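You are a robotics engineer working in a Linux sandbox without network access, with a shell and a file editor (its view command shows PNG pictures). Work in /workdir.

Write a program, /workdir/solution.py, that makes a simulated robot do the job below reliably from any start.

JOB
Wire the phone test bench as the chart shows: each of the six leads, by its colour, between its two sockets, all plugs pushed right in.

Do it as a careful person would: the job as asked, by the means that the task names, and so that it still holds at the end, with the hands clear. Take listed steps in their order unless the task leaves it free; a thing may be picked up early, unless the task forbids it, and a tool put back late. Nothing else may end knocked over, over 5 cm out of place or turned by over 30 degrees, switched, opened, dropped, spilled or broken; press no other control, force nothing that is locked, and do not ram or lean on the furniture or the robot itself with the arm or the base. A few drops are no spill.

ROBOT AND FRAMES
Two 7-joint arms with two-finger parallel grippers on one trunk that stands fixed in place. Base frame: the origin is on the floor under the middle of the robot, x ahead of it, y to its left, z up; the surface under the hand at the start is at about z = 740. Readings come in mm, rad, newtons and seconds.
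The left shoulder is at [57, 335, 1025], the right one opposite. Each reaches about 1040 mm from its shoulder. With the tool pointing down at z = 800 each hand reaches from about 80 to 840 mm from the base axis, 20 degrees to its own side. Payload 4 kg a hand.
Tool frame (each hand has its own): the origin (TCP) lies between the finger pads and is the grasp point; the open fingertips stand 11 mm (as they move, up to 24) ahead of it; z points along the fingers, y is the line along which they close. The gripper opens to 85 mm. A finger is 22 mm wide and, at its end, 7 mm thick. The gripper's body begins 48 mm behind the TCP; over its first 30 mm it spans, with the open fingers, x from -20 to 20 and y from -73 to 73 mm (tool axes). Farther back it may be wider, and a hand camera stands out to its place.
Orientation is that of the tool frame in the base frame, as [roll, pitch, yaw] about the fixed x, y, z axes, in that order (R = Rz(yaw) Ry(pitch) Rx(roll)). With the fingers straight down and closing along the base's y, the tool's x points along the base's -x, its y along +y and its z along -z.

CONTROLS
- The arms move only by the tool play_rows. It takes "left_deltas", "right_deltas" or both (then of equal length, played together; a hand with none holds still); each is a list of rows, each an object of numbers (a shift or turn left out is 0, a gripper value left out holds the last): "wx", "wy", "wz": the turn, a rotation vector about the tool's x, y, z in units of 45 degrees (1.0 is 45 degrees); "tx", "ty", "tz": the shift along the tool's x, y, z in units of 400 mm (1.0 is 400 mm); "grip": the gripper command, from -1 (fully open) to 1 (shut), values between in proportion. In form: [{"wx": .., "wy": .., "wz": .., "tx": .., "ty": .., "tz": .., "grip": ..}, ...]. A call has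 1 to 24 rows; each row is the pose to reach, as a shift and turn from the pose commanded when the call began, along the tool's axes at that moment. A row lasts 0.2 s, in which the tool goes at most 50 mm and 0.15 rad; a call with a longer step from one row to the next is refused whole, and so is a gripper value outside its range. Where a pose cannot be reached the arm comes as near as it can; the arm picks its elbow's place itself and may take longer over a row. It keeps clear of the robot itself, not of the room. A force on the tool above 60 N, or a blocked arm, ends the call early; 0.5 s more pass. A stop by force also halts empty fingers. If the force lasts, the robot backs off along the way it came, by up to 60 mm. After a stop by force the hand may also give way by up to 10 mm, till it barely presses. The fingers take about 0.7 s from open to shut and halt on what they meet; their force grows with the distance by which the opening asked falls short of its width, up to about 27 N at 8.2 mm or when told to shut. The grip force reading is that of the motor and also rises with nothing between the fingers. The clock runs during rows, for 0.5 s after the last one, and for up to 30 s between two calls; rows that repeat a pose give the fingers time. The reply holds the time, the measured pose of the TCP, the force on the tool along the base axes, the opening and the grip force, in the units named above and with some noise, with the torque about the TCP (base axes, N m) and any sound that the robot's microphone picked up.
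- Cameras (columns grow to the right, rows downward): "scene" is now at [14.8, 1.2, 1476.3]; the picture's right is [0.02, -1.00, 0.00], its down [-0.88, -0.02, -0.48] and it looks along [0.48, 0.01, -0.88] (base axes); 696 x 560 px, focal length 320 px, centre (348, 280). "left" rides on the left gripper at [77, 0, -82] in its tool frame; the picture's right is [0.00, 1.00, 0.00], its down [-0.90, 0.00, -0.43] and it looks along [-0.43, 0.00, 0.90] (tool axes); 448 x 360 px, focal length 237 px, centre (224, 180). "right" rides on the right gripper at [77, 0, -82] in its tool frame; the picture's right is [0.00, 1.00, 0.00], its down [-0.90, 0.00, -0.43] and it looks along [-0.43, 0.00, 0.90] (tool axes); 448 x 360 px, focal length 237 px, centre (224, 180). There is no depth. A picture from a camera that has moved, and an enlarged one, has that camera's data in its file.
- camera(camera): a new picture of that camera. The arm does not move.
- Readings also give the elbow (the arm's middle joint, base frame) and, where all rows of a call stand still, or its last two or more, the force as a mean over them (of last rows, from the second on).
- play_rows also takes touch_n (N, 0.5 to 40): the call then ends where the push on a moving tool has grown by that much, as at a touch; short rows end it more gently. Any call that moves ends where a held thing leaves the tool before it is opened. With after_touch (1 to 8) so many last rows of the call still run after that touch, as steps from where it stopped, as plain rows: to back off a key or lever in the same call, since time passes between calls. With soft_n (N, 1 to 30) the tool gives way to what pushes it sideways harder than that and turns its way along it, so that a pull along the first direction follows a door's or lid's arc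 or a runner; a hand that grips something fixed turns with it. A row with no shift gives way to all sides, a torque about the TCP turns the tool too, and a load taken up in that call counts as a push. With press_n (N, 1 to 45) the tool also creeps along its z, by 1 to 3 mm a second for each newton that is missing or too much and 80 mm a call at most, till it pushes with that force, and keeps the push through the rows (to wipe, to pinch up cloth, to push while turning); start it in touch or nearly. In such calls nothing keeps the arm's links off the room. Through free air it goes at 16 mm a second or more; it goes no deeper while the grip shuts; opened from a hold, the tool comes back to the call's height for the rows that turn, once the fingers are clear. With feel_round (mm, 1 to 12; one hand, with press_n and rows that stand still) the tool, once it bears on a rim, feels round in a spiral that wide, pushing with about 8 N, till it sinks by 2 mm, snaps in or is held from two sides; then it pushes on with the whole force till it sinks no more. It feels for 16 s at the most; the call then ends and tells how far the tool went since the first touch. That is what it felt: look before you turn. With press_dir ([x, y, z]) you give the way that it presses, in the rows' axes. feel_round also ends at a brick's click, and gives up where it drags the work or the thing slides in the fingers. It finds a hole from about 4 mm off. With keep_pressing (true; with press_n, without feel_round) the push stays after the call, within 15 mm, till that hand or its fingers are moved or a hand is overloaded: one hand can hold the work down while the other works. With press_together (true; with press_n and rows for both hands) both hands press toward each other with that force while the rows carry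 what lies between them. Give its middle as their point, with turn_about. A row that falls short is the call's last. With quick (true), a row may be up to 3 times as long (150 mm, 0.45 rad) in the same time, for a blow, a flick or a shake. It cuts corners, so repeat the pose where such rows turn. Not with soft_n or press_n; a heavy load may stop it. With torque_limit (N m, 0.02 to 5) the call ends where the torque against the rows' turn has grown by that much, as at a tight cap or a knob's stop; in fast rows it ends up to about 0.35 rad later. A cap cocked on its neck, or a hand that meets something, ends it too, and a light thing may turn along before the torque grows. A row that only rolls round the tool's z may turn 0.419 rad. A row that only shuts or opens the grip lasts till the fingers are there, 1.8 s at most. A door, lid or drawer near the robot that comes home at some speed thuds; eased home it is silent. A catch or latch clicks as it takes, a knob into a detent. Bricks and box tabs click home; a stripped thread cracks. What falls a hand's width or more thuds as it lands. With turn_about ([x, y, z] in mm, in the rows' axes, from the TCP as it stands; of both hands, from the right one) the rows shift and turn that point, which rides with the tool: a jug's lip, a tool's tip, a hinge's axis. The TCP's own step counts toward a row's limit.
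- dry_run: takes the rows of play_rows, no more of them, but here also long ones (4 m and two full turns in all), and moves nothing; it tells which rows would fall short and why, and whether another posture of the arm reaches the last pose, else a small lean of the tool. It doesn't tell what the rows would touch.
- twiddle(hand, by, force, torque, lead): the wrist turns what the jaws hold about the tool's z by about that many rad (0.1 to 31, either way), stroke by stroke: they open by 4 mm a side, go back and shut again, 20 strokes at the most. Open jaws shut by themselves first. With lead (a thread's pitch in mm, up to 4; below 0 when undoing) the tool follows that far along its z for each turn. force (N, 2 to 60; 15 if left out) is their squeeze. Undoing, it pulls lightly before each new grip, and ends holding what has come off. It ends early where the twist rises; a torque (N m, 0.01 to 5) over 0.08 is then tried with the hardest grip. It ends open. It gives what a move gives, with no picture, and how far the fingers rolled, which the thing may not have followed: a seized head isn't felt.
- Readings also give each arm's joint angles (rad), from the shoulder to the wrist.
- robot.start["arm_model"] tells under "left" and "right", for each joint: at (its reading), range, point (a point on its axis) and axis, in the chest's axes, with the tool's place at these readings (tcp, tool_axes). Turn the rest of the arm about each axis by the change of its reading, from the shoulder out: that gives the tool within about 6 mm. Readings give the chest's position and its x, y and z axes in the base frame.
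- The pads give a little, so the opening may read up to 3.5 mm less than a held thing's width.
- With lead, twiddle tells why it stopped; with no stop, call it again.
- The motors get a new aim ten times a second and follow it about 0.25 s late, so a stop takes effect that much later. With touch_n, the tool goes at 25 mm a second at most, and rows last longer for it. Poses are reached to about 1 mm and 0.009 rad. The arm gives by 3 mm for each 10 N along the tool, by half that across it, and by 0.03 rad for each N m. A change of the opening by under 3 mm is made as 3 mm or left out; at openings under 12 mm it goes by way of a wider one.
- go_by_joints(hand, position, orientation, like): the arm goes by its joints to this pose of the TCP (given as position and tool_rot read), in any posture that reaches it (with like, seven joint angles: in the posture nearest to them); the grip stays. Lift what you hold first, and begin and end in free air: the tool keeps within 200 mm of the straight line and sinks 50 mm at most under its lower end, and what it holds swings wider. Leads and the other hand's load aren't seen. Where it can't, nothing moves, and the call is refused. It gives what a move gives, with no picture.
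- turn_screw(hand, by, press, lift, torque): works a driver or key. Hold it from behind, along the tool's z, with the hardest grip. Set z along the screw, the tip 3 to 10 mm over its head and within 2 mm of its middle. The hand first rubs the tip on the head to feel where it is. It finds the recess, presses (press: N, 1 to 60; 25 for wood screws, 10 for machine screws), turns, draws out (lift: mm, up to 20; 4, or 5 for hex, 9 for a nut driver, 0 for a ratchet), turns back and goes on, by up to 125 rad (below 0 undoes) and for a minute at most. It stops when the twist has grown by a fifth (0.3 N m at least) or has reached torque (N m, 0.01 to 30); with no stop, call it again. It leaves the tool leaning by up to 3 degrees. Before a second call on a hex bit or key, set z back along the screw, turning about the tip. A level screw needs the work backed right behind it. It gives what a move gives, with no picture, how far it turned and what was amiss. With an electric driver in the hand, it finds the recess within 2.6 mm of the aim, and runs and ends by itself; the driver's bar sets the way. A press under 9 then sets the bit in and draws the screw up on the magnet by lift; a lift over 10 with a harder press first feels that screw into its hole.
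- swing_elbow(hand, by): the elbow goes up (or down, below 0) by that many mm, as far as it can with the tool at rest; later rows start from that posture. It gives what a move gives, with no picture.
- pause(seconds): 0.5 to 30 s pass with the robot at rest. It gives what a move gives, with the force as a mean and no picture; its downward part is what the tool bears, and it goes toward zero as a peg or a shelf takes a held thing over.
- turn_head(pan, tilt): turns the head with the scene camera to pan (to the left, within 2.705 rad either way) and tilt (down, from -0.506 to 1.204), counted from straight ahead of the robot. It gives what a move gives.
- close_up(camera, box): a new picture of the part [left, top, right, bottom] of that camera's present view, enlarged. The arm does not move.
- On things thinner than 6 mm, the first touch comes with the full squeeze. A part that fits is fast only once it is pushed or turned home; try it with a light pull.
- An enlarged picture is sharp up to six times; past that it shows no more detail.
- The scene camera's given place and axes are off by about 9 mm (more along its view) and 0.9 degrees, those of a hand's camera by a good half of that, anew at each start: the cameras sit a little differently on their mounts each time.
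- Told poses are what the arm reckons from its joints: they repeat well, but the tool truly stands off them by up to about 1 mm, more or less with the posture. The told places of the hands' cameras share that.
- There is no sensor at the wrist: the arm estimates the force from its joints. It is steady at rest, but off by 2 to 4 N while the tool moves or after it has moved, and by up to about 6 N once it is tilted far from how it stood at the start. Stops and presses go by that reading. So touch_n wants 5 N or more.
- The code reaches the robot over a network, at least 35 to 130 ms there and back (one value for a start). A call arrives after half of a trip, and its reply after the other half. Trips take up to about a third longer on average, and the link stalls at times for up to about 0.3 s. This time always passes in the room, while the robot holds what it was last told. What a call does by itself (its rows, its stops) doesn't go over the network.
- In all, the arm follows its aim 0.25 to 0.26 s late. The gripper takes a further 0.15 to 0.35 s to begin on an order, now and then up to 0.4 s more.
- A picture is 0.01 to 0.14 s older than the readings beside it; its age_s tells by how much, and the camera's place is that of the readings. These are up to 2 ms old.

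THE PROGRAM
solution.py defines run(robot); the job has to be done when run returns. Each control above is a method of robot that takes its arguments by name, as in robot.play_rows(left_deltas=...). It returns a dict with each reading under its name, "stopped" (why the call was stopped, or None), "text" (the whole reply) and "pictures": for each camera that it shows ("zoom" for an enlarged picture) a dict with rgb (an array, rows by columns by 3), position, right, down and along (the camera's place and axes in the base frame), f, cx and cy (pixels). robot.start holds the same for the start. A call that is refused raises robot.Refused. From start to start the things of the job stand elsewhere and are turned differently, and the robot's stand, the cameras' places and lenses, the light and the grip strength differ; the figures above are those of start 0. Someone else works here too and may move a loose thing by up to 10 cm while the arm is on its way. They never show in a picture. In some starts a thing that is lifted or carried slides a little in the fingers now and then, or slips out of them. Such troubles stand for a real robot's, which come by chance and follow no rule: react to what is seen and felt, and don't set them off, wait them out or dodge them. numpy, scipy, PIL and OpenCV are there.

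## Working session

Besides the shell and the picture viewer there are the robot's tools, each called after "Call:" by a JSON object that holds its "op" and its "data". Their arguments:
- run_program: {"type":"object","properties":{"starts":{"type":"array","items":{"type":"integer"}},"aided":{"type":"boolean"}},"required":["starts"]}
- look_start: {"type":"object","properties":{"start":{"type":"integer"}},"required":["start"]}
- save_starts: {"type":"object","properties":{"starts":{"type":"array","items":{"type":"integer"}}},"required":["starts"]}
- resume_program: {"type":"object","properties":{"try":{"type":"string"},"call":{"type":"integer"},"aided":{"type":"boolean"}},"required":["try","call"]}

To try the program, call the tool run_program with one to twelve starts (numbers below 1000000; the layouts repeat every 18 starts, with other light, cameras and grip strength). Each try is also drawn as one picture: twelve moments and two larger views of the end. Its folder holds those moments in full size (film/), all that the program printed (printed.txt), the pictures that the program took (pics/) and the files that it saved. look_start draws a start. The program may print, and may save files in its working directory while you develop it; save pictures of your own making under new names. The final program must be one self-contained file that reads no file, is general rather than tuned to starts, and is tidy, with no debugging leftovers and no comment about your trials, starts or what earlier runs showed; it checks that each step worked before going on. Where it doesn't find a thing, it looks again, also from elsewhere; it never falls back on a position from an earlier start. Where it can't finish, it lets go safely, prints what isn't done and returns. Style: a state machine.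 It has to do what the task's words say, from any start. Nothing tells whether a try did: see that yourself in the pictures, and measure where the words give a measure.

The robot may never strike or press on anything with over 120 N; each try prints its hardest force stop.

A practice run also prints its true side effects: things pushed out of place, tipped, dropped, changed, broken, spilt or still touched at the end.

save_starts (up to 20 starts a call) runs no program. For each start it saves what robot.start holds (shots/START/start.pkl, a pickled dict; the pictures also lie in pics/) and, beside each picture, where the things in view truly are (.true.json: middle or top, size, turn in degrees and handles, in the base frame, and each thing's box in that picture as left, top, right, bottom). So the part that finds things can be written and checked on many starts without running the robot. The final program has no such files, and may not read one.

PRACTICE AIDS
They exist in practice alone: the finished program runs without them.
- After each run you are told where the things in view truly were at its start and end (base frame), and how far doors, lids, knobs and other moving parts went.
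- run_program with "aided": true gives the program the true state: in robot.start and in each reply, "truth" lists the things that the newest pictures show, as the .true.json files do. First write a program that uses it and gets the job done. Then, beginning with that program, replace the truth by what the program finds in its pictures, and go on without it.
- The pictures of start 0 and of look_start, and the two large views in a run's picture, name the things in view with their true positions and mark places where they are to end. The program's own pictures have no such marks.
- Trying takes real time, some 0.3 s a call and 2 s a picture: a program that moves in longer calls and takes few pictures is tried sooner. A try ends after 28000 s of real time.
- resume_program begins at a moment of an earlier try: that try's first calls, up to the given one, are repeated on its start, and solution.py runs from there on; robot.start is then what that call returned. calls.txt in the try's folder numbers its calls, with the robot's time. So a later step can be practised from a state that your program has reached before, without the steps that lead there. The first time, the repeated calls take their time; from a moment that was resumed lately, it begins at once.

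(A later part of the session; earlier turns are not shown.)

```bash
cd /workdir/dev; cat src/55_hand.py
```

```text
# -------------------------------------------------------------- handling one plug

SNAG = 14.0   # a carried lead that pulls this hard (N) has caught on something

# Where to feel for a hole: along the camera's view, which is less sure, and across it.
POKES = ([(along, 0.0) for along in (0, -1.5, 1.5, -3.0, 3.0)]
         + list(product((-0.8, 0.8, -2.3, 2.3), (0.9, -0.9))) + [(-4.5, 0.0), (4.5, 0.0)])
# How far past the rim the hand aims in a poke, and how deep the tip then sinks into a hole.
POKE_TESTS = {"banana": ((4.0, 0.35), (6.5, 2.5)),
              "usb_a": ((4.0, 0.35), (7.5, 1.9)),
              "usb_c": ((6.5, 0.7), (10.0, 2.0))}


class Handling:
    """One arm's work on one plug, from looking at it to letting go of it."""

    def __init__(self, transfer, planner):
        self.transfer, self.planner = transfer, planner
        self.table, self.bench = planner.table, planner.bench
        self.arm, self.plug, self.socket = transfer.arm, transfer.plug, transfer.socket
        self.shape = SHAPES[self.plug.kind]
        self.width = upright_frame(self.plug)[1]
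        self.held = None       # the plug's pose in the tool's frame
        self.roll = 0.0        # how far it is rolled within that pose (degrees)
        self.seat = None       # its pose once it is home
        self.unloaded = None   # the force reading just before it meets the socket
        self.way_back = []     # the stations by which it was brought from the table
        self.let_go_at = self.retreat = None

    # ---- looking

    def sight(self, points, margin):
        """A close-up of the points from the hand, ready for fitting, and the tool's pose in it."""
        picture, tool = self.arm.look(np.vstack([cube_round(point, margin) for point in points]))
        return Sight(picture, self.plug.colour, self.arm.cameras.gain[self.arm.name]), tool

    def viewpoints(self):
        """Two poses near the hand from which its camera sees the plug from either side."""
        arm, ahead = self.arm, unit(self.plug.pose.R[:, 0] * (1, 1, 0))
        left = np.cross(Z, ahead)
        past_fingers = np.tan(np.radians(self.transfer.lean - 32))
        shifts = np.array([side * left - share * (38 + (HOVER + rise) * past_fingers) * ahead + rise * Z
                           for share in (1, 0.5) for rise in (0, 40) for side in range(-100, 101, 20)])
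        p, R = arm.aim.p + shifts, np.broadcast_to(arm.aim.R, (len(shifts), 3, 3))
        q, miss = arm.chain.solve(np.tile(arm.joints, (len(p), 1)), p, R, 6)
        free = (miss < 0.01) & (arm.chain.margin(q) > 0.03) & (arm.room.hand_clearance(p, R, 30.0) > 8)
        costs = np.where(free, 0, 1e3) + shifts[:, 2] / 2 + np.abs(shifts @ left) / 4
        costs[len(costs) // 2:] += 50
        costs += np.maximum(p[:, 0] - self.bench.origin[0] + 60, 0) / 2
        base = np.abs((shifts @ left)[:, None] - shifts @ left)
        pairs = costs[:, None] + costs + 2 * np.abs(base - 120)
        if pairs.min() >= 1e3:
            raise Trouble("there is no room to look at the plug")
        return [Pose(p[i], R[i]) for i in np.unravel_index(pairs.argmin(), pairs.shape)]

    def measure(self):
        """From over the plug, find its exact pose from two sides."""
        arm, rough = self.arm, self.plug
        hover, middle, pictures = arm.aim, rough.pose.at(-12, 0, 0), []
        for view in self.viewpoints():
            arm.move(view, gap=self.width + OPENING, rest=2)
            pictures.append(arm.look(cube_round(middle + 5 * Z, (32, 32, 8)))[0])
        arm.move(hover)
        self.balance(pictures)
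        sights = [Sight(picture, rough.colour, arm.cameras.gain[arm.name]) for picture in pictures]
        rise = (self.table.eye - middle) / (self.table.eye - middle)[2]
        body, fits = plug_parts(rough.kind)[0], []
        for height, pitch in ((0, 0), (5, 15), (12, 5), (14, 35), (26, 20), (40, 45)):
            for roll in (0, 45) if rough.kind == "banana" else (0, 45, -45, 90):
                guess = Pose(middle + height * rise, rough.pose.R @ turn(Y, pitch) @ turn(X, roll))
                pose, score = fit_plug(sights, rough.kind, guess @ Pose((12, 0, 0), np.eye(3)),
                                       (8, 8, 8, 15, 15, 15), (7, 5, 3.5, 2.5, 1.5, 1))
                under_table = self.bench.origin[2] - pose.at(body)[:, 2].min()
                fits.append((score - 0.1 * max(under_table - 1, 0) - 0.04 * bool(roll), pose))
            if height and max(score for score, _ in fits) > 0.8:
                break
        pose, length = max(fits, key=lambda fit: fit[0])[1], self.shape.length
        if cord_seen(sights, pose, 12.5) > cord_seen(sights, pose, -length - 12.5) + 0.4:
            pose = pose @ Pose(-length * X, turn(Z, 180))
            note('  flipped')  #DBG
        pose, score = fit_plug(sights, rough.kind, pose, (3, 3, 3, 8, 8, 8), (1.2, 0.8, 0.6, 0.6))
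        level = Pose(np.r_[pose.p[:2], rough.pose.p[2]], axes_from(pose.R[:, 0] * (1, 1, 0), pose.R[:, 2]))
        flat, flat_score = fit_plug(sights, rough.kind, level, (3, 3, 1, 8, 0.2, 8), (2, 1.2, 0.8, 0.6, 0.6))
        note('  fine', pose.p - self.bench.origin, pose.R[2], round(score, 2), 'moved', pose.p - rough.pose.p, 'flat', flat.p[2] - self.bench.origin[2], round(flat_score, 2))  #DBG
        if flat_score > score - 0.04:
            pose, score = flat, flat_score
        if score < 0.42:
            raise Trouble(f"the {rough.colour} plug is not where it was seen")
        self.plug = rough._replace(pose=pose, score=score)
        self.width = upright_frame(self.plug)[1]

    def balance(self, pictures):
        """Take the hand camera's colour balance from the table top in its pictures."""
        grid = level_grid(self.bench.origin + (TABLE_EDGE + 10, -450, 0), (220, 900), 5.0)
        colours = np.concatenate([picture.sample(grid)[picture.shows(grid)] for picture in pictures])
        colours = colours[colours[:, 0] > 1.2 * colours[:, 2] + 10]
        if len(colours) > 30:
            self.arm.cameras.gain[self.arm.name] = TABLE_PAINT / np.median(colours, axis=0)

    # ---- taking and carrying

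    def grip(self, transfer):
        """Come down on the plug and shut the fingers on it."""
        arm, grasp = self.arm, transfer.grasp
        self.transfer, self.seat = transfer, transfer.seat
        arm.move(grasp + Z * HOVER, grasp + Z * 16, stride=20, gap=self.width + OPENING, rest=2)
        sight = self.sight([self.plug.pose.at(-12, 0, 0)], 24)[0]
        level = upright_frame(self.plug)[0]
        roll = heading_of((level.R.T @ self.plug.pose.R)[1:, 1])
        pose, score = fit_plug([sight], self.plug.kind, level, (3, 3, 0.5, 3, 1, 4), (3, 2, 1, 0.6), roll)
        shift = (pose.at(-12, 0, 0) - level.at(-12, 0, 0)) * (1, 1, 0)
        if score < 0.35:
            raise Trouble("the plug has moved")
        grasp = grasp + shift
        stop = arm.play(arm.rows_through([grasp + Z * 8, grasp], 3, 0.05) + [grasp], touch_n=7)
        if stop and arm.pose.p[2] > grasp.p[2] + 4.5:
            raise Trouble("something is in the fingers' way")
        self.shut()
        pose = arm.pose.inverse() @ pose
        self.held = Pose(pose.p * (1, 0, 1), axes_from(pose.R[:, 0] * (1, 0, 1), X))
        self.roll = 90 * (self.width != self.shape.width) + 45 * (self.plug.kind == "banana" and arm.gap > 12)
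        self.way_back = [grasp + 2 * Z]
        note('  grip', transfer.lean, round(transfer.cost, 1), arm.gap, shift, round(score, 2), stop, self.held.p)  #DBG

    def shut(self):
        self.arm.set_gap(0)
        if not -2.0 < self.arm.gap - self.width < (2.8 if self.plug.kind == "banana" else 1.4):
            raise Trouble(f"the fingers stand {self.arm.gap} mm apart on a plug of {self.width} mm")

    @property
    def holding(self):
        return bool(self.way_back) and self.let_go_at is None and self.arm.gap > self.width - 3

    def check_hold(self):
        """See where the plug sits in the fingers now."""
        arm, pin = self.arm, self.shape.pin
        if not self.holding:
            raise Trouble(f"the {self.plug.colour} plug slipped out of the fingers")
        sight, tool = self.sight((arm.pose @ self.held).at([(pin + 4, 0, 0), (-self.shape.length, 0, 0)]), 9)
        slide = slide_seen(sight, self.plug.kind, tool @ self.held, self.roll)
        pose, score = fit_plug([sight], self.plug.kind, tool @ self.held @ Pose(slide * X, np.eye(3)),
                               (0.2, 1, 0.3, 1, 0.5, 0.5), (2, 1, 0.6, 0.6), self.roll)
        note('  hold', rel(self.held, tool.inverse() @ pose), round(score, 2), arm.gap, arm.force)  #DBG
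        tip = (tool.inverse() @ pose).at(pin, 0, 0)
        self.held = Pose(tip - pin * self.held.R[:, 0], self.held.R)

    def carry(self):
        """Lift the plug and bring it upright in front of its socket."""
        lifted, middle, front = self.transfer.carry
        self.arm.move(lifted, stride=12, rest=2, touch_n=SNAG)
        self.way_back.append(lifted)
        self.check_hold()
        for station in (middle, front):
            self.arm.move(station, stride=12, swing=0.08, rest=0, touch_n=SNAG)
            self.way_back.append(station)

    def cord_starts(self):
        """The way that the held end of the cord takes from the table to the socket."""
        path = [self.transfer.grasp]
        for station in self.transfer.carry + [self.tool_for(self.shape.pin + 14)]:
            path += path[-1].steps_to(station, 6, None)
        return [(pose @ self.held).at(CORD_START) for pose in path]

    def lay_out(self, spots):
        """Lift the lead till it hangs, and lower it so that its free plug lies down on one of the spots."""
        arm, front = self.arm, self.transfer.carry[-1]
        for spot in spots:
            for lean, yaw in product((0, 20, 40, 60), (0, 35, -35, 70, -70)):
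                axes = turn(Z, yaw) @ front.R @ turn(Y, -lean)
                top = Pose(spot + (CHART[self.plug.colour].length + 45) * Z - axes @ self.held.at(CORD_START), axes)
                if arm.can_follow(front.steps_to(top, 10, None), self.width):
                    note('  lay', spot - self.bench.origin, lean, yaw, len(arm.robot.log))  #DBG
                    arm.move(top, stride=12, rest=10, touch_n=SNAG)
                    arm.move(front, stride=10, rest=0)
                    return
        raise Trouble(f"there is no room to lay out the {self.plug.colour} lead")

    def put_back(self):
        """Return the plug to the table by the way it came, and set it down by touch."""
        while len(self.way_back) > 1 and self.holding:
            self.arm.move(self.way_back.pop(), stride=8, swing=0.08, rest=0)
        if self.holding:
            self.arm.play(self.arm.rows_through([self.way_back.pop()], 5, 0.08), touch_n=7)

    # ---- plugging in

    def tool_for(self, height):
        """The tool's pose that holds the plug this high over its seat."""
        return (self.seat + height * Z) @ self.held.inverse()

    @property
    def height(self):
        return (self.arm.pose @ self.held).p[2] - self.seat.p[2]

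    def line_up(self):
        """Hold the plug over its socket, high enough to see into it, and find both in the camera."""
        arm, pin = self.arm, self.shape.pin
        camera_height = (self.tool_for(0) @ arm.mount).p[2] - self.seat.p[2]
        arm.move(self.tool_for(max(pin + 14, 48 - camera_height)), stride=8, rest=2, touch_n=SNAG)
        self.way_back[4:] = [arm.aim]
        self.unloaded, arm.snapped = arm.force, False
        self.check_hold()
        picture = arm.look(cube_round(self.seat.p, 20))[0]
        reach, step = 7, 0.2
        response = socket_response(picture, self.seat.p, self.plug.kind, reach, step)
        seen = self.seat.p + np.r_[np.array(np.unravel_index(response.argmax(), response.shape)) * step - reach, 0]
        ray, towards = seen - picture.pose.p, self.seat.R[:, 2]
        seen = seen + ray * ((self.seat.p - seen) @ towards) / (ray @ towards)
        note('  socket', (seen - self.seat.p) @ self.seat.R, round(response.max(), 2))  #DBG
        if response.max() > 0.45:
            self.seat = Pose(seen, self.seat.R)

    def feel_rim(self):
        """Touch the socket beside its hole, to learn at which height the tip meets it."""
        arm, pin, aside = self.arm, self.shape.pin, 4 * self.seat.R[:, 1]
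        arm.move(self.tool_for(pin + 8) + aside, stride=6, rest=0)
        for depth in (-2, 3, 5, 7, 9):
            arm.press(self.tool_for(pin - depth) + aside)
            if self.height > pin - depth + 1.6:
                note('  rim', round(self.height - pin, 2), arm.force)  #DBG
                self.held = self.held @ Pose((self.height - pin) * X, np.eye(3))
                arm.move(self.tool_for(pin + 2.5) + aside, stride=3, rest=0)
                return
        raise Trouble(f"the {self.plug.colour} plug does not meet its socket")

    def find_hole(self):
        """Poke lightly about the socket's middle till the tip sinks in.

        A tip that is found well off its expected place belongs to a plug that
        sits askew in the fingers; the hand then turns to set it upright.
        """
        arm, pin = self.arm, self.shape.pin
        middle = self.seat
        for along, across in POKES:
            self.seat = Pose(middle.at(0, across, along - 0.04 * pin), middle.R)
            arm.move(self.tool_for(pin + 2.5), stride=4)
            light, firm = POKE_TESTS[self.plug.kind]
            if self.poke(*light):
                self.seat = Pose(np.r_[(arm.pose @ self.held).p[:2], middle.p[2]], middle.R)
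                if self.poke(*firm) or self.plug.kind != "banana" and self.twist(*firm):
                    self.seat = Pose(np.r_[(arm.pose @ self.held).p[:2], middle.p[2]], middle.R)
                    off = (self.seat.p - middle.p) @ middle.R[:, 2]
                    note('  found', along, across, round(off, 1))  #DBG
                    self.tilt(np.degrees((off - np.clip(off, -1.3, 1.3)) / (pin + 14)))
                    return
            arm.move(self.tool_for(pin + 2.5), stride=3, rest=0)
        raise Trouble(f"the {self.plug.colour} plug does not enter {self.socket}")

    def poke(self, depth, sunk):
        """Aim the tip this far past the rim; whether it then sinks by enough."""
        self.arm.press(self.tool_for(self.shape.pin - depth))
        note('  poke', depth, round(self.shape.pin - self.height, 2), self.arm.force)  #DBG
        return self.shape.pin - self.height >= sunk

    def twist(self, depth, sunk):
        """Poke with the plug turned to either side, in case it sits rolled in the fingers."""
        straight = self.held
        for degrees in (9, -9):
            self.held = straight @ Pose(np.zeros(3), turn(X, degrees))
            note('  twist', degrees)  #DBG
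            if self.poke(depth, sunk):
                self.held = straight @ Pose(np.zeros(3), turn(X, degrees / 2))
                return True
        self.held = straight
        return False

    def tilt(self, degrees):
        """Turn the hand about the plug's tip, under a light push."""
        if abs(degrees) > 1 and not self.arm.snapped:
            height, tip = self.height, Pose(self.shape.pin * X, np.eye(3))
            self.held = self.held @ tip @ Pose(np.zeros(3), turn(Y, degrees)) @ tip.inverse()
            self.arm.press(self.tool_for(height - 3))
            note('  tilt', round(degrees, 1), round(height, 1), round(self.height, 1), self.arm.force - self.unloaded)  #DBG

    def push(self):
        """Push straight down, giving way sideways, till the plug snaps home or will go no further."""
        arm, give = self.arm, np.zeros(3)
        for height in np.arange(min(self.height - 4, 1), -26, -1.5):
            arm.play(arm.rows_through([self.tool_for(height) + give], 2, 0.1) + [self.tool_for(height) + give])
            force = arm.force - self.unloaded
            note('  push', round(height, 1), (self.seat.inverse() @ arm.pose @ self.held).p, force, arm.snapped)  #DBG
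            astray = np.linalg.norm((arm.pose @ self.held).p[:2] - self.seat.p[:2]) > 3.5
            if force[2] > (14 if arm.snapped else 18 if self.height > 7 else 36) or self.height < -3 or astray:
                break
            give += 0.2 * (force - np.clip(force, -2.5, 2.5)) * (1, 1, 0)
        arm.move(self.tool_for(self.height), stride=3)

    def push_home(self):
        """Push till the snap is heard; a plug that jams is rocked to either side."""
        for degrees in (0, -5, 10):
            self.tilt(degrees)
            self.push()
            if self.arm.snapped:
                return
            self.check_hold()
            fingertips = self.tool_for(0).at([(x, 0, FINGER_END) for x in (-FINGER_HALF, FINGER_HALF)])
            if fingertips[:, 2].min() < self.seat.p[2] - 0.5:
                raise Trouble(f"the {self.plug.colour} plug has slid back between the fingers")
        raise Trouble(f"the {self.plug.colour} plug does not snap into {self.socket}")

    def looks_home(self, sight):
        """Whether the plug is seen in its socket, with no gap under it."""
        home, kind = Pose(self.bench.place(self.socket), self.seat.R), self.plug.kind
        fits = [fit_plug([sight], kind, home + gap * Z, (2, 0.3, 0.3, 5, 0.5, 0.5), (2, 1.2, 0.8, 0.8), self.roll)
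                for gap in (0, 3, 6)]
        pose, score = fits[np.argmax([score + 0.05 * (i == 0) for i, (_, score) in enumerate(fits)])]
        bare_socket = socket_response(sight.picture, home.p, kind, 1.2, 0.2).max()
        note('  seated', self.socket, round(pose.p[2] - home.p[2], 1), round(score, 2), round(bare_socket, 2), [(round(float(p.p[2] - home.p[2]), 1), round(s, 2)) for p, s in fits])  #DBG
        return pose.p[2] - home.p[2] < 2.5 and score > 0.35 * bare_socket

    def way_out(self):
        """The stations by which the open fingers leave the standing plug."""
        return [self.let_go_at - 25 * unit(self.let_go_at.R[:, 2] * (1, 1, 0)) + 5 * Z, self.transfer.carry[-1]]

    def let_go(self):
        """Open the fingers and draw the hand back from the socket, out from among the cords."""
        arm = self.arm
        self.let_go_at = arm.aim
        arm.set_gap(self.width + 12)
        arm.play(arm.rows_through(self.way_out(), 8, 0.1), touch_n=9)
        arm.withdraw()
        self.retreat = arm.joints

    # ---- taking a standing plug again

    def regrip(self):
        """Go back to the plug by the way the hand left it, and shut the fingers on it."""
        arm = self.arm
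        arm.travel(self.retreat)
        arm.set_gap(self.width + 12)
        arm.move(*self.way_out()[::-1], self.let_go_at, stride=8, rest=2, touch_n=9)
        self.unloaded, arm.snapped = arm.force, False
        arm.set_gap(0)
        self.let_go_at = None
        note('  regrip', arm.gap)  #DBG

    def pull_out(self):
        self.arm.move(self.way_back[-1], stride=2.5, rest=2)
        self.check_hold()
        self.arm.move(self.transfer.carry[-1], stride=8, rest=0, touch_n=SNAG)
```

```bash
cd /workdir/dev; cat src/60_job.py src/50_plan.py
```

```text
# ---------------------------------------------------------------------- the job

# Leads that lie close to the instruments come first, while no plugs stand in the hand's way.
RANKS = {"red": 0.0, "yellow": 0.2, "white": 0.4, "blue": 0.6, "green": 0.8, "black": 3.0}
PATIENCE = 12   # how many setbacks a lead is given
HEAD_POSES = ((0.0, 0.95), (0.15, 0.8), (-0.15, 1.1))


class Job:
    """The state machine: each state does its step and returns the next state."""

    def __init__(self, robot):
        self.robot, self.room, self.cameras = robot, Room(), Cameras(robot)
        self.arms = [Arm(robot, name, self.room, self.cameras) for name in ("left", "right")]
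        self.arms[0].other, self.arms[1].other = self.arms[1], self.arms[0]
        self.bench = self.table = self.planner = None
        self.plugged = {}            # socket: the Handling that put its plug in
        self.felt_home = set()       # sockets whose plugs were doubted, and pushed again
        self.plugs, self.cords = {}, {}
        self.colour = self.handling = None
        self.setbacks = Counter()
        self.awkward = []            # where plugs lay that gave trouble

    def run(self, state):
        while state:
            try:
                state = state()
            except (Trouble, self.robot.Refused, ValueError, cv2.error) as trouble:
                print(trouble)
                if not isinstance(trouble, Trouble): note(_tb.format_exc())  #DBG
                note('TROUBLE', trouble, len(self.robot.log))  #DBG
                self.setbacks[self.colour] += 1
                state = self.recover if self.setbacks[self.colour] < PATIENCE + 3 else None
        self.finish()

    def sockets_of(self, colour, plugged):
        return [name for name in CHART[colour].sockets if (name in self.plugged) == plugged]

    def park(self):
        for arm in self.arms:
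            arm.park()

    # ---- finding things and deciding

    def survey(self):
        """Find the bench, and calibrate the three cameras on its sockets."""
        self.park()
        pan, tilt = HEAD_POSES[self.setbacks[None] % len(HEAD_POSES)]
        self.robot.turn_head(pan=pan, tilt=tilt)
        self.bench = Bench(self.cameras)
        self.bench.survey_from_head()
        self.room.furnish(self.bench.origin, self.plugged)
        for arm in self.arms:
            self.bench.survey_from_hand(arm)
            arm.park()
        note('bench', self.bench.origin, self.bench.misfit)  #DBG
        self.table = Table(self.cameras, self.bench)
        self.planner = Planner(self.arms, self.room, self.bench, self.table)
        return self.inspect

    def inspect(self):
        """See how the leads lie now, and choose the next one: a begun one, or else one that lies on top."""
        self.park()
        self.handling = None
        self.room.furnish(self.bench.origin, self.plugged)
        waiting = [colour for colour in CHART if self.sockets_of(colour, False) and self.setbacks[colour] < PATIENCE]
        if not waiting:
            return self.verify
        self.table.look()
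        self.plugs = {colour: self.table.loose_plugs(colour, self.plugged) for colour in waiting}
        note('plugs', {c: [(p.pose.p - self.bench.origin).round().tolist() + [round(heading_of(p.pose.R[:, 0])), round(p.score, 2)] for p in P] for c, P in self.plugs.items() if self.sockets_of(c, True)})  #DBG
        cords = {colour: self.table.trace(colour, [plug.pose.at(-2, 0, 0) for plug in plugs])
                 for colour, plugs in self.plugs.items() if len(plugs) == 2}

        def rank(colour):
            covered = sum(self.table.lies_on(other, colour, cords) for other in cords if colour in set(cords) - {other})
            return RANKS[colour] + 4 * covered + 1.5 * self.setbacks[colour] - 14 * len(self.sockets_of(colour, True))

        self.colour = min(waiting, key=rank)
        return self.choose if self.plugs[self.colour] else self.search

    def search(self):
        """Look for the lead's plugs with the hands' cameras."""
        for arm in self.arms:
            axes = turn(Y, -10) @ DOWN @ arm.mount.R
            for yaw in (0, 30, -30):
                camera = Pose(self.bench.origin + (-130, 220 * arm.side, 440), turn(Z, yaw) @ axes)
                if arm.reach(camera @ arm.mount.inverse()):
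                    self.table.look(arm.name)
                    self.plugs[self.colour] = self.table.loose_plugs(self.colour, self.plugged)
                    note('  search', arm.name, yaw, len(self.plugs[self.colour]), len(self.robot.log))  #DBG
                    arm.park()
                    break
            if self.plugs[self.colour]:
                return self.choose
        self.table.look()
        return self.choose

    def choose(self):
        """Choose a plug and its socket.  Where no plug can be taken, the lead has to be moved."""
        plugs, sockets = self.plugs[self.colour], self.sockets_of(self.colour, False)
        best, least = None, np.inf
        for plug, socket in product(plugs, sockets):
            troubles = sum(np.linalg.norm(plug.pose.p - place) < 25 for place in self.awkward)
            transfer = self.planner.best(plug, socket) if troubles < 2 and plug.kind == SOCKETS[socket].kind else None
            if transfer:
                crossed = any((other.pose.p[1] - plug.pose.p[1]) * (SOCKETS[name].y - SOCKETS[socket].y) < 0
                              for other in plugs for name in sockets)
                cost = transfer.cost + 3 * crossed + 2 * troubles
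                if cost < least:
                    best, least = transfer, cost
        if best is None:
            self.setbacks[self.colour] += 1
            self.awkward.clear()
            return self.tug if len(sockets) == 2 else self.unplug
        note('==', best.plug.colour, best.socket, best.arm.name, best.lean, round(best.cost, 1), best.plug.pose.p - self.bench.origin, round(heading_of(best.plug.pose.R[:, 0])), 'floor', round(self.table.floor_beside(best.plug) - self.bench.origin[2], 1), 'call', len(self.robot.log), self.robot.clock)  #DBG
        self.handling = Handling(best, self.planner)
        self.plugs[self.colour] = [plug for plug in plugs if plug is not best.plug]
        return self.pick

    # ---- one plug

    def pick(self):
        """Measure the plug from close by and grip it, from another posture if that is needed."""
        handling = self.handling
        handling.arm.travel(handling.transfer.posture)
        handling.measure()
        transfer = self.planner.best(handling.plug, handling.socket, handling.arm)
        if transfer is None:
            handling.arm.park()
            transfer = self.planner.best(handling.plug, handling.socket)
            note('  replanned', transfer and (transfer.arm.name, transfer.lean, transfer.cost))  #DBG
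            if transfer is None:
                self.awkward.append(handling.plug.pose.p)
                raise Trouble(f"the {self.colour} plug lies awkwardly")
            handling = self.handling = Handling(transfer, self.planner)
            handling.arm.travel(transfer.posture)
        handling.grip(transfer)
        return self.carry

    def carry(self):
        """Bring the plug to its socket.  A first plug must leave the other one where it can be taken."""
        handling = self.handling
        handy = self.sockets_of(self.colour, True) or any(self.planner.stays_handy(free, handling.cord_starts())
                                                          for free in self.plugs[self.colour])
        handling.carry()
        return self.insert if handy else self.lay_out

    def lay_out(self):
        socket = self.handling.socket
        side = sum(plug.pose.p[1] - self.bench.place(socket)[1] for plug in self.plugs[self.colour])
        self.handling.lay_out(self.planner.laying_spots(socket, side))
        return self.insert

    def insert(self):
        self.handling.line_up()
        self.handling.feel_rim()
        self.handling.find_hole()
        self.handling.push_home()
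        self.felt_home.clear()
        self.awkward.clear()
        return self.release

    def release(self):
        self.plugged[self.handling.socket] = self.handling
        self.handling.let_go()
        return self.inspect

    # ---- putting things right

    def tug(self):
        """Pinch the cord of a lead whose plugs cannot be taken, and draw it to the open table."""
        for pose in self.planner.pinches(self.colour, self.plugs[self.colour])[:16]:
            arm = self.arms[int(pose.p[1] < 0)]
            arm.other.park()
            behind = pose.p[0] - self.bench.origin[0]
            goal = pose + X * (-170 - behind if behind > -120 else 60)
            stations = [pose, pose + 30 * Z, goal + 30 * Z, goal + 3 * Z]
            if arm.reach(pose + 150 * Z) and arm.can_follow([pose + 80 * Z] + stations, 4 + OPENING):
                note('== tug', self.colour, arm.name, pose.p - self.bench.origin, round(heading_of(pose.R[:, 0])), 'call', len(self.robot.log), self.robot.clock)  #DBG
                arm.move(pose + 15 * Z, stride=15, gap=4 + OPENING, rest=2)
                arm.play(arm.rows_through([pose], 3, 0.1) + [pose], touch_n=7)
                arm.set_gap(0)
                note('  pinched', arm.gap)  #DBG
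                if arm.gap < 0.8:
                    raise Trouble(f"the fingers missed the {self.colour} cord")
                arm.move(*stations[1:], stride=8, touch_n=SNAG)
                arm.set_gap(4 + OPENING)
                arm.withdraw()
                return self.inspect
        raise Trouble(f"the {self.colour} lead cannot be taken anywhere")

    def take_again(self, socket):
        self.colour, self.handling = COLOUR_OF[socket], self.plugged[socket]
        self.handling.regrip()
        del self.plugged[socket]
        self.room.furnish(self.bench.origin, self.plugged)
        self.handling.check_hold()

    def unplug(self):
        """Take a lead's first plug out again, in order to lay the other one where it can be taken."""
        note('== unplug', self.colour, 'call', len(self.robot.log), self.robot.clock)  #DBG
        self.take_again(self.sockets_of(self.colour, True)[0])
        self.handling.pull_out()
        return self.lay_out

    def verify(self):
        """Look at every plug once more.  One that does not look home is gripped and pushed again."""
        whole = self.cameras.whole("scene")
        for socket, handling in list(self.plugged.items()):
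            if socket not in self.felt_home:
                picture = self.cameras.enlarge("scene", whole, cube_round(self.bench.place(socket) + 15 * Z, 30))
                if not handling.looks_home(Sight(picture, COLOUR_OF[socket], self.cameras.gain["scene"])):
                    note('== doubt', socket, 'call', len(self.robot.log), self.robot.clock)  #DBG
                    self.felt_home.add(socket)
                    self.take_again(socket)
                    handling.push()
                    if handling.height > 2 and not handling.arm.snapped:
                        handling.push_home()
                    return self.release
        return None

    def recover(self):
        """Put down what is held, open the fingers and get the hands out from among the cords."""
        handling = self.handling
        if handling and handling.let_go_at is None:
            self.awkward.append(handling.plug.pose.p)
            handling.put_back()
        self.handling = None
        for arm in self.arms:
            if not arm.parked:
                arm.set_gap(max(arm.gap, 26))
                arm.withdraw()
        return self.inspect if self.planner else self.survey

    def finish(self):
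        """Leave the hands open and clear, and say what is not done."""
        for arm in self.arms:
            try:
                if not arm.parked:
                    arm.set_gap(30)
                    arm.withdraw()
                    arm.park()
            except (Trouble, self.robot.Refused) as trouble:
                print(trouble)
        undone = [f"{COLOUR_OF[name]} lead in {name}" for name in SOCKETS if name not in self.plugged]
        print("Not done: " + "; ".join(undone) if undone else "All twelve plugs are in.")


def run(robot):
    job = Job(robot)
    job.run(job.survey)
# ------------------------------------------------------------ planning a transfer

HOVER = 80.0          # how high over its grasp the hand arrives and looks
CORD_START = (-45.0, 0.0, 0.0)   # where a cord begins to bend, in its plug's frame
Transfer = namedtuple("Transfer", "cost arm plug socket lean grasp carry seat posture")


def upright_frame(plug):
    """A lying plug's frame turned so that z is its upper side, and its width in that frame."""
    shape, axis = SHAPES[plug.kind], plug.pose.R[:, 0]
    level = axes_from(axis, Z)
    if plug.kind == "banana":
        return Pose(plug.pose.p, level), shape.width
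    roll = np.degrees(np.arctan2(plug.pose.R[:, 1] @ level[:, 2], plug.pose.R[:, 1] @ level[:, 1]))
    roll = (roll + 90) % 180 - 90
    on_edge = abs(roll) > 60
    roll -= 90 * np.sign(roll) * on_edge
    return Pose(plug.pose.p, level @ turn(X, np.clip(0.5 * roll, -10, 10))), shape.height if on_edge else shape.width


def grasp_pose(frame, lean, floor):
    """The tool's pose on a plug: leaning back over the cord, the fingertips just behind the face."""
    sine, cosine = np.sin(np.radians(lean)), np.cos(np.radians(lean))
    axes = axes_from((cosine, 0, sine), (sine, 0, -cosine))
    tips = np.array([-3 - FINGER_HALF * cosine, 0, FINGER_HALF * sine - 5.5])
    pose = frame @ Pose(tips - FINGER_END * axes[:, 2], axes)
    corners = pose.at([(x, y, FINGER_END) for x in (-FINGER_HALF, FINGER_HALF) for y in (-16, 16)])
    return pose + Z * max(floor - corners[:, 2].min(), 0)


class Planner:
    """Chooses the arm, the lean of the hand and the posture for taking a plug to a socket."""

    def __init__(self, arms, room, bench, table):
        self.arms, self.room, self.bench, self.table = arms, room, bench, table
        self.offered = {colour: [] for colour in CHART}   # laying spots that have had their turn

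    def carry(self, grasp, held, seat, way):
        """Poses from lifting a plug to holding it upright in front of its socket.

        Half way, the hand has made a share of its swing and leans by some degrees: the way.
        """
        lifted = grasp + Z * 50
        front = (seat + 30 * (seat.R[:, 2] + Z)) @ held.inverse()
        heading = heading_of(np.cross(Z, lifted.R[:, 1]))
        swing = (heading_of(np.cross(Z, front.R[:, 1])) - heading + 180) % 360 - 180
        middle = (lifted.p + front.p) / 2
        middle[0] = min(middle[0], self.bench.origin[0] - 75)
        middle[2] = max(lifted.p[2], front.p[2])
        return [lifted, Pose(middle, turn(Z, heading + way[0] * swing) @ turn(Y, way[1]) @ turn(X, 180)), front]

    def seats(self, plug, width, socket):
        """The plug's poses in the socket that are worth trying, each with its cost."""
        shape = SHAPES[plug.kind]
        if plug.kind == "banana":
            yaws = [(yaw, abs(yaw) / 60) for yaw in (0, -25, 25, -50, 50, -80, 80)]
        else:
            yaws = [(0, 0), (180, 2)] if width == shape.width else [(-90, 1), (90, 1)]
        return [(Pose(self.bench.place(socket), turn(Z, yaw + self.bench.yaw) @ axes_from(-Z, -X)), cost)
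                for yaw, cost in yaws]

    def options(self, plug, socket, floor, way):
        """Transfers for which the hand has room, as yet without an arm."""
        frame, width = upright_frame(plug)
        for (seat, cost), lean in product(self.seats(plug, width, socket), (45, 37, 53, 30, 61)):
            grasp = grasp_pose(frame, lean, floor)
            held = grasp.inverse() @ frame
            carry = self.carry(grasp, held, seat, way)
            seated = seat @ held.inverse()
            stations = [grasp + Z * HOVER, grasp] + carry + [seated + Z * 22, seated]
            path = stations[:1]
            for station, count in zip(stations[1:], (2, 1, 5, 5, 1, 1)):
                path += path[-1].steps_to(station, count, None)
            p, R = np.array([pose.p for pose in path]), np.array([pose.R for pose in path])
            room = min(self.room.hand_clearance(p[:3], R[:3], width + OPENING).min(),
                       self.room.hand_clearance(p[3:], R[3:], width + 6).min())
            if room > 1.5:
                cost += abs(lean - 45) / 16 + max(8 - room, 0) / 3
                yield Transfer(cost, None, plug, socket, lean, grasp, carry, seat, None), p, R

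    def best(self, plug, socket, arm=None):
        """The best transfer, or None.  A given arm is to go on from the posture it is in."""
        found, floor = [], self.table.floor_beside(plug)
        for way in ((0.5, 0), (0, 40), (1, -40), (0.5, 45), (0.5, -45)):
            found += filter(None, [self.best_by_way(plug, socket, floor, arm, way)])
            if found and found[-1].cost < 2.5:
                break
        return min(found, key=lambda transfer: transfer.cost, default=None)

    def best_by_way(self, plug, socket, floor, arm, way):
        options = list(self.options(plug, socket, floor, way))
        if not options:
            return None
        p, R = np.array([o[1] for o in options]), np.array([o[2] for o in options])
        best = None
        for candidate in [arm] if arm else self.arms:
            if arm:
                index = np.arange(len(options))
                start = arm.chain.solve(np.tile(arm.joints, (len(index), 1)), p[:, 0], R[:, 0], 8)[0]
            else:
                start, index = candidate.postures(p[:, 0], R[:, 0], 300 // len(options) + 10)
            if not len(start):
                continue
            q, margin, room = start, np.full(len(start), 0.4), np.full(len(start), 60.0)
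            for step in range(p.shape[1]):
                q, miss = candidate.chain.solve(q, p[index, step], R[index, step], 3)
                margin = np.minimum(margin, np.where(miss < 0.02, candidate.chain.margin(q), -1))
                room = np.minimum(room, candidate.body_clearance(q))
            costs = np.array([options[i][0].cost for i in index]) + 20 * (0.4 - margin) ** 2 + (60 - room) / 40
            costs += 0.3 * (start[:, 5] < 0) + 0.1 * np.abs(start - PARKING).max(1)
            costs[(margin < (0.02 if arm else 0.08)) | (room < 10)] = np.inf
            i = costs.argmin()
            if costs[i] < (best.cost if best else np.inf):
                best = options[index[i]][0]._replace(cost=float(costs[i]), arm=candidate, posture=start[i])
        return best

    def stays_handy(self, free, cord_starts):
        """Whether a lead's free plug can still be taken once its other end has gone this way."""
        frame, length = upright_frame(free)[0], CHART[free.colour].length
        for start in cord_starts:
            away = (frame.p - start) * (1, 1, 0)
            reach = np.sqrt(max(length ** 2 - (start[2] - frame.p[2]) ** 2, 0))
            if np.linalg.norm(away) > reach:
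                frame = Pose(frame.p - away + reach * unit(away), axes_from(away, Z))
        grasps = [grasp_pose(Pose(frame.p, turn(Z, slew) @ frame.R), 40, self.bench.origin[2]) for slew in (-8, 8)]
        room = self.room.hand_clearance(np.array([g.p for g in grasps]), np.array([g.R for g in grasps]), 27.0)
        note('  free', frame.p - self.bench.origin, round(heading_of(frame.R[:, 0])), room)  #DBG
        return room.min() > 6

    def laying_spots(self, socket, side):
        """Where best to lay the free plug of a lead that goes into this socket; rather to one side.

        Spots at which the plug can be taken even if it comes to lie askew go first.
        """
        colour, spots, second_best = COLOUR_OF[socket], [], []
        other = next(name for name in CHART[colour].sockets if name != socket)
        length, foot = CHART[colour].length, self.bench.origin + (0, SOCKETS[socket].y, 5)
        for share, heading in product((0.85, 0.7, 0.55), range(100, 261, 8)):
            frame = Pose(foot + share * length * turn(Z, heading)[:, 0], turn(Z, heading))
            x, y, _ = frame.p - self.bench.origin
            if TABLE_EDGE + 45 < x < -110 and abs(y) < 440:
                used = sum(np.linalg.norm(frame.p - spot) < 60 for spot in self.offered[colour])
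                cost = (abs(x + 170) / 40 + 10 * (0.85 - share) + (side * frame.R[1, 0] < 0) + 2 * used
                        + 2 * max(0.6 - abs(frame.R[1, 0]), 0) + self.table.clutter(colour, frame, (-45, 15), 25) / 150)
                spots.append((cost, frame))
        for _, frame in sorted(spots, key=lambda spot: spot[0])[:10]:
            handy = [self.best(Plug(colour, SOCKETS[other].kind, frame @ Pose(np.zeros(3), turn(Z, slew)), 1.0), other)
                     for slew in (-20, 20)]
            if all(handy):
                self.offered[colour].append(frame.p)
                yield frame.p
            elif any(handy):
                second_best.append(frame.p)
        for spot in second_best:
            self.offered[colour].append(spot)
            yield spot

    def pinches(self, colour, plugs):
        """Upright poses of a hand in which it can pinch a lead's cord, the best first."""
        found = []
        for piece, flip in product(self.table.cord_pieces(colour), (0, 180)):
            pose = Pose(np.r_[piece.p[:2], self.bench.origin[2] + FINGER_END + 0.8], turn(Z, flip) @ piece.R @ DOWN)
            room = self.room.hand_clearance(pose.p, pose.R, 4 + OPENING)
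            from_plug = min((np.linalg.norm(plug.pose.p - piece.p) for plug in plugs), default=70)
            if room > 2 and from_plug > 45:
                found.append((max(12 - room, 0) / 3 + abs(from_plug - 70) / 40
                              + self.table.clutter(colour, piece, (-12, 12), 17) / 20, pose))
        return [pose for _, pose in sorted(found, key=lambda pinch: pinch[0])]
```

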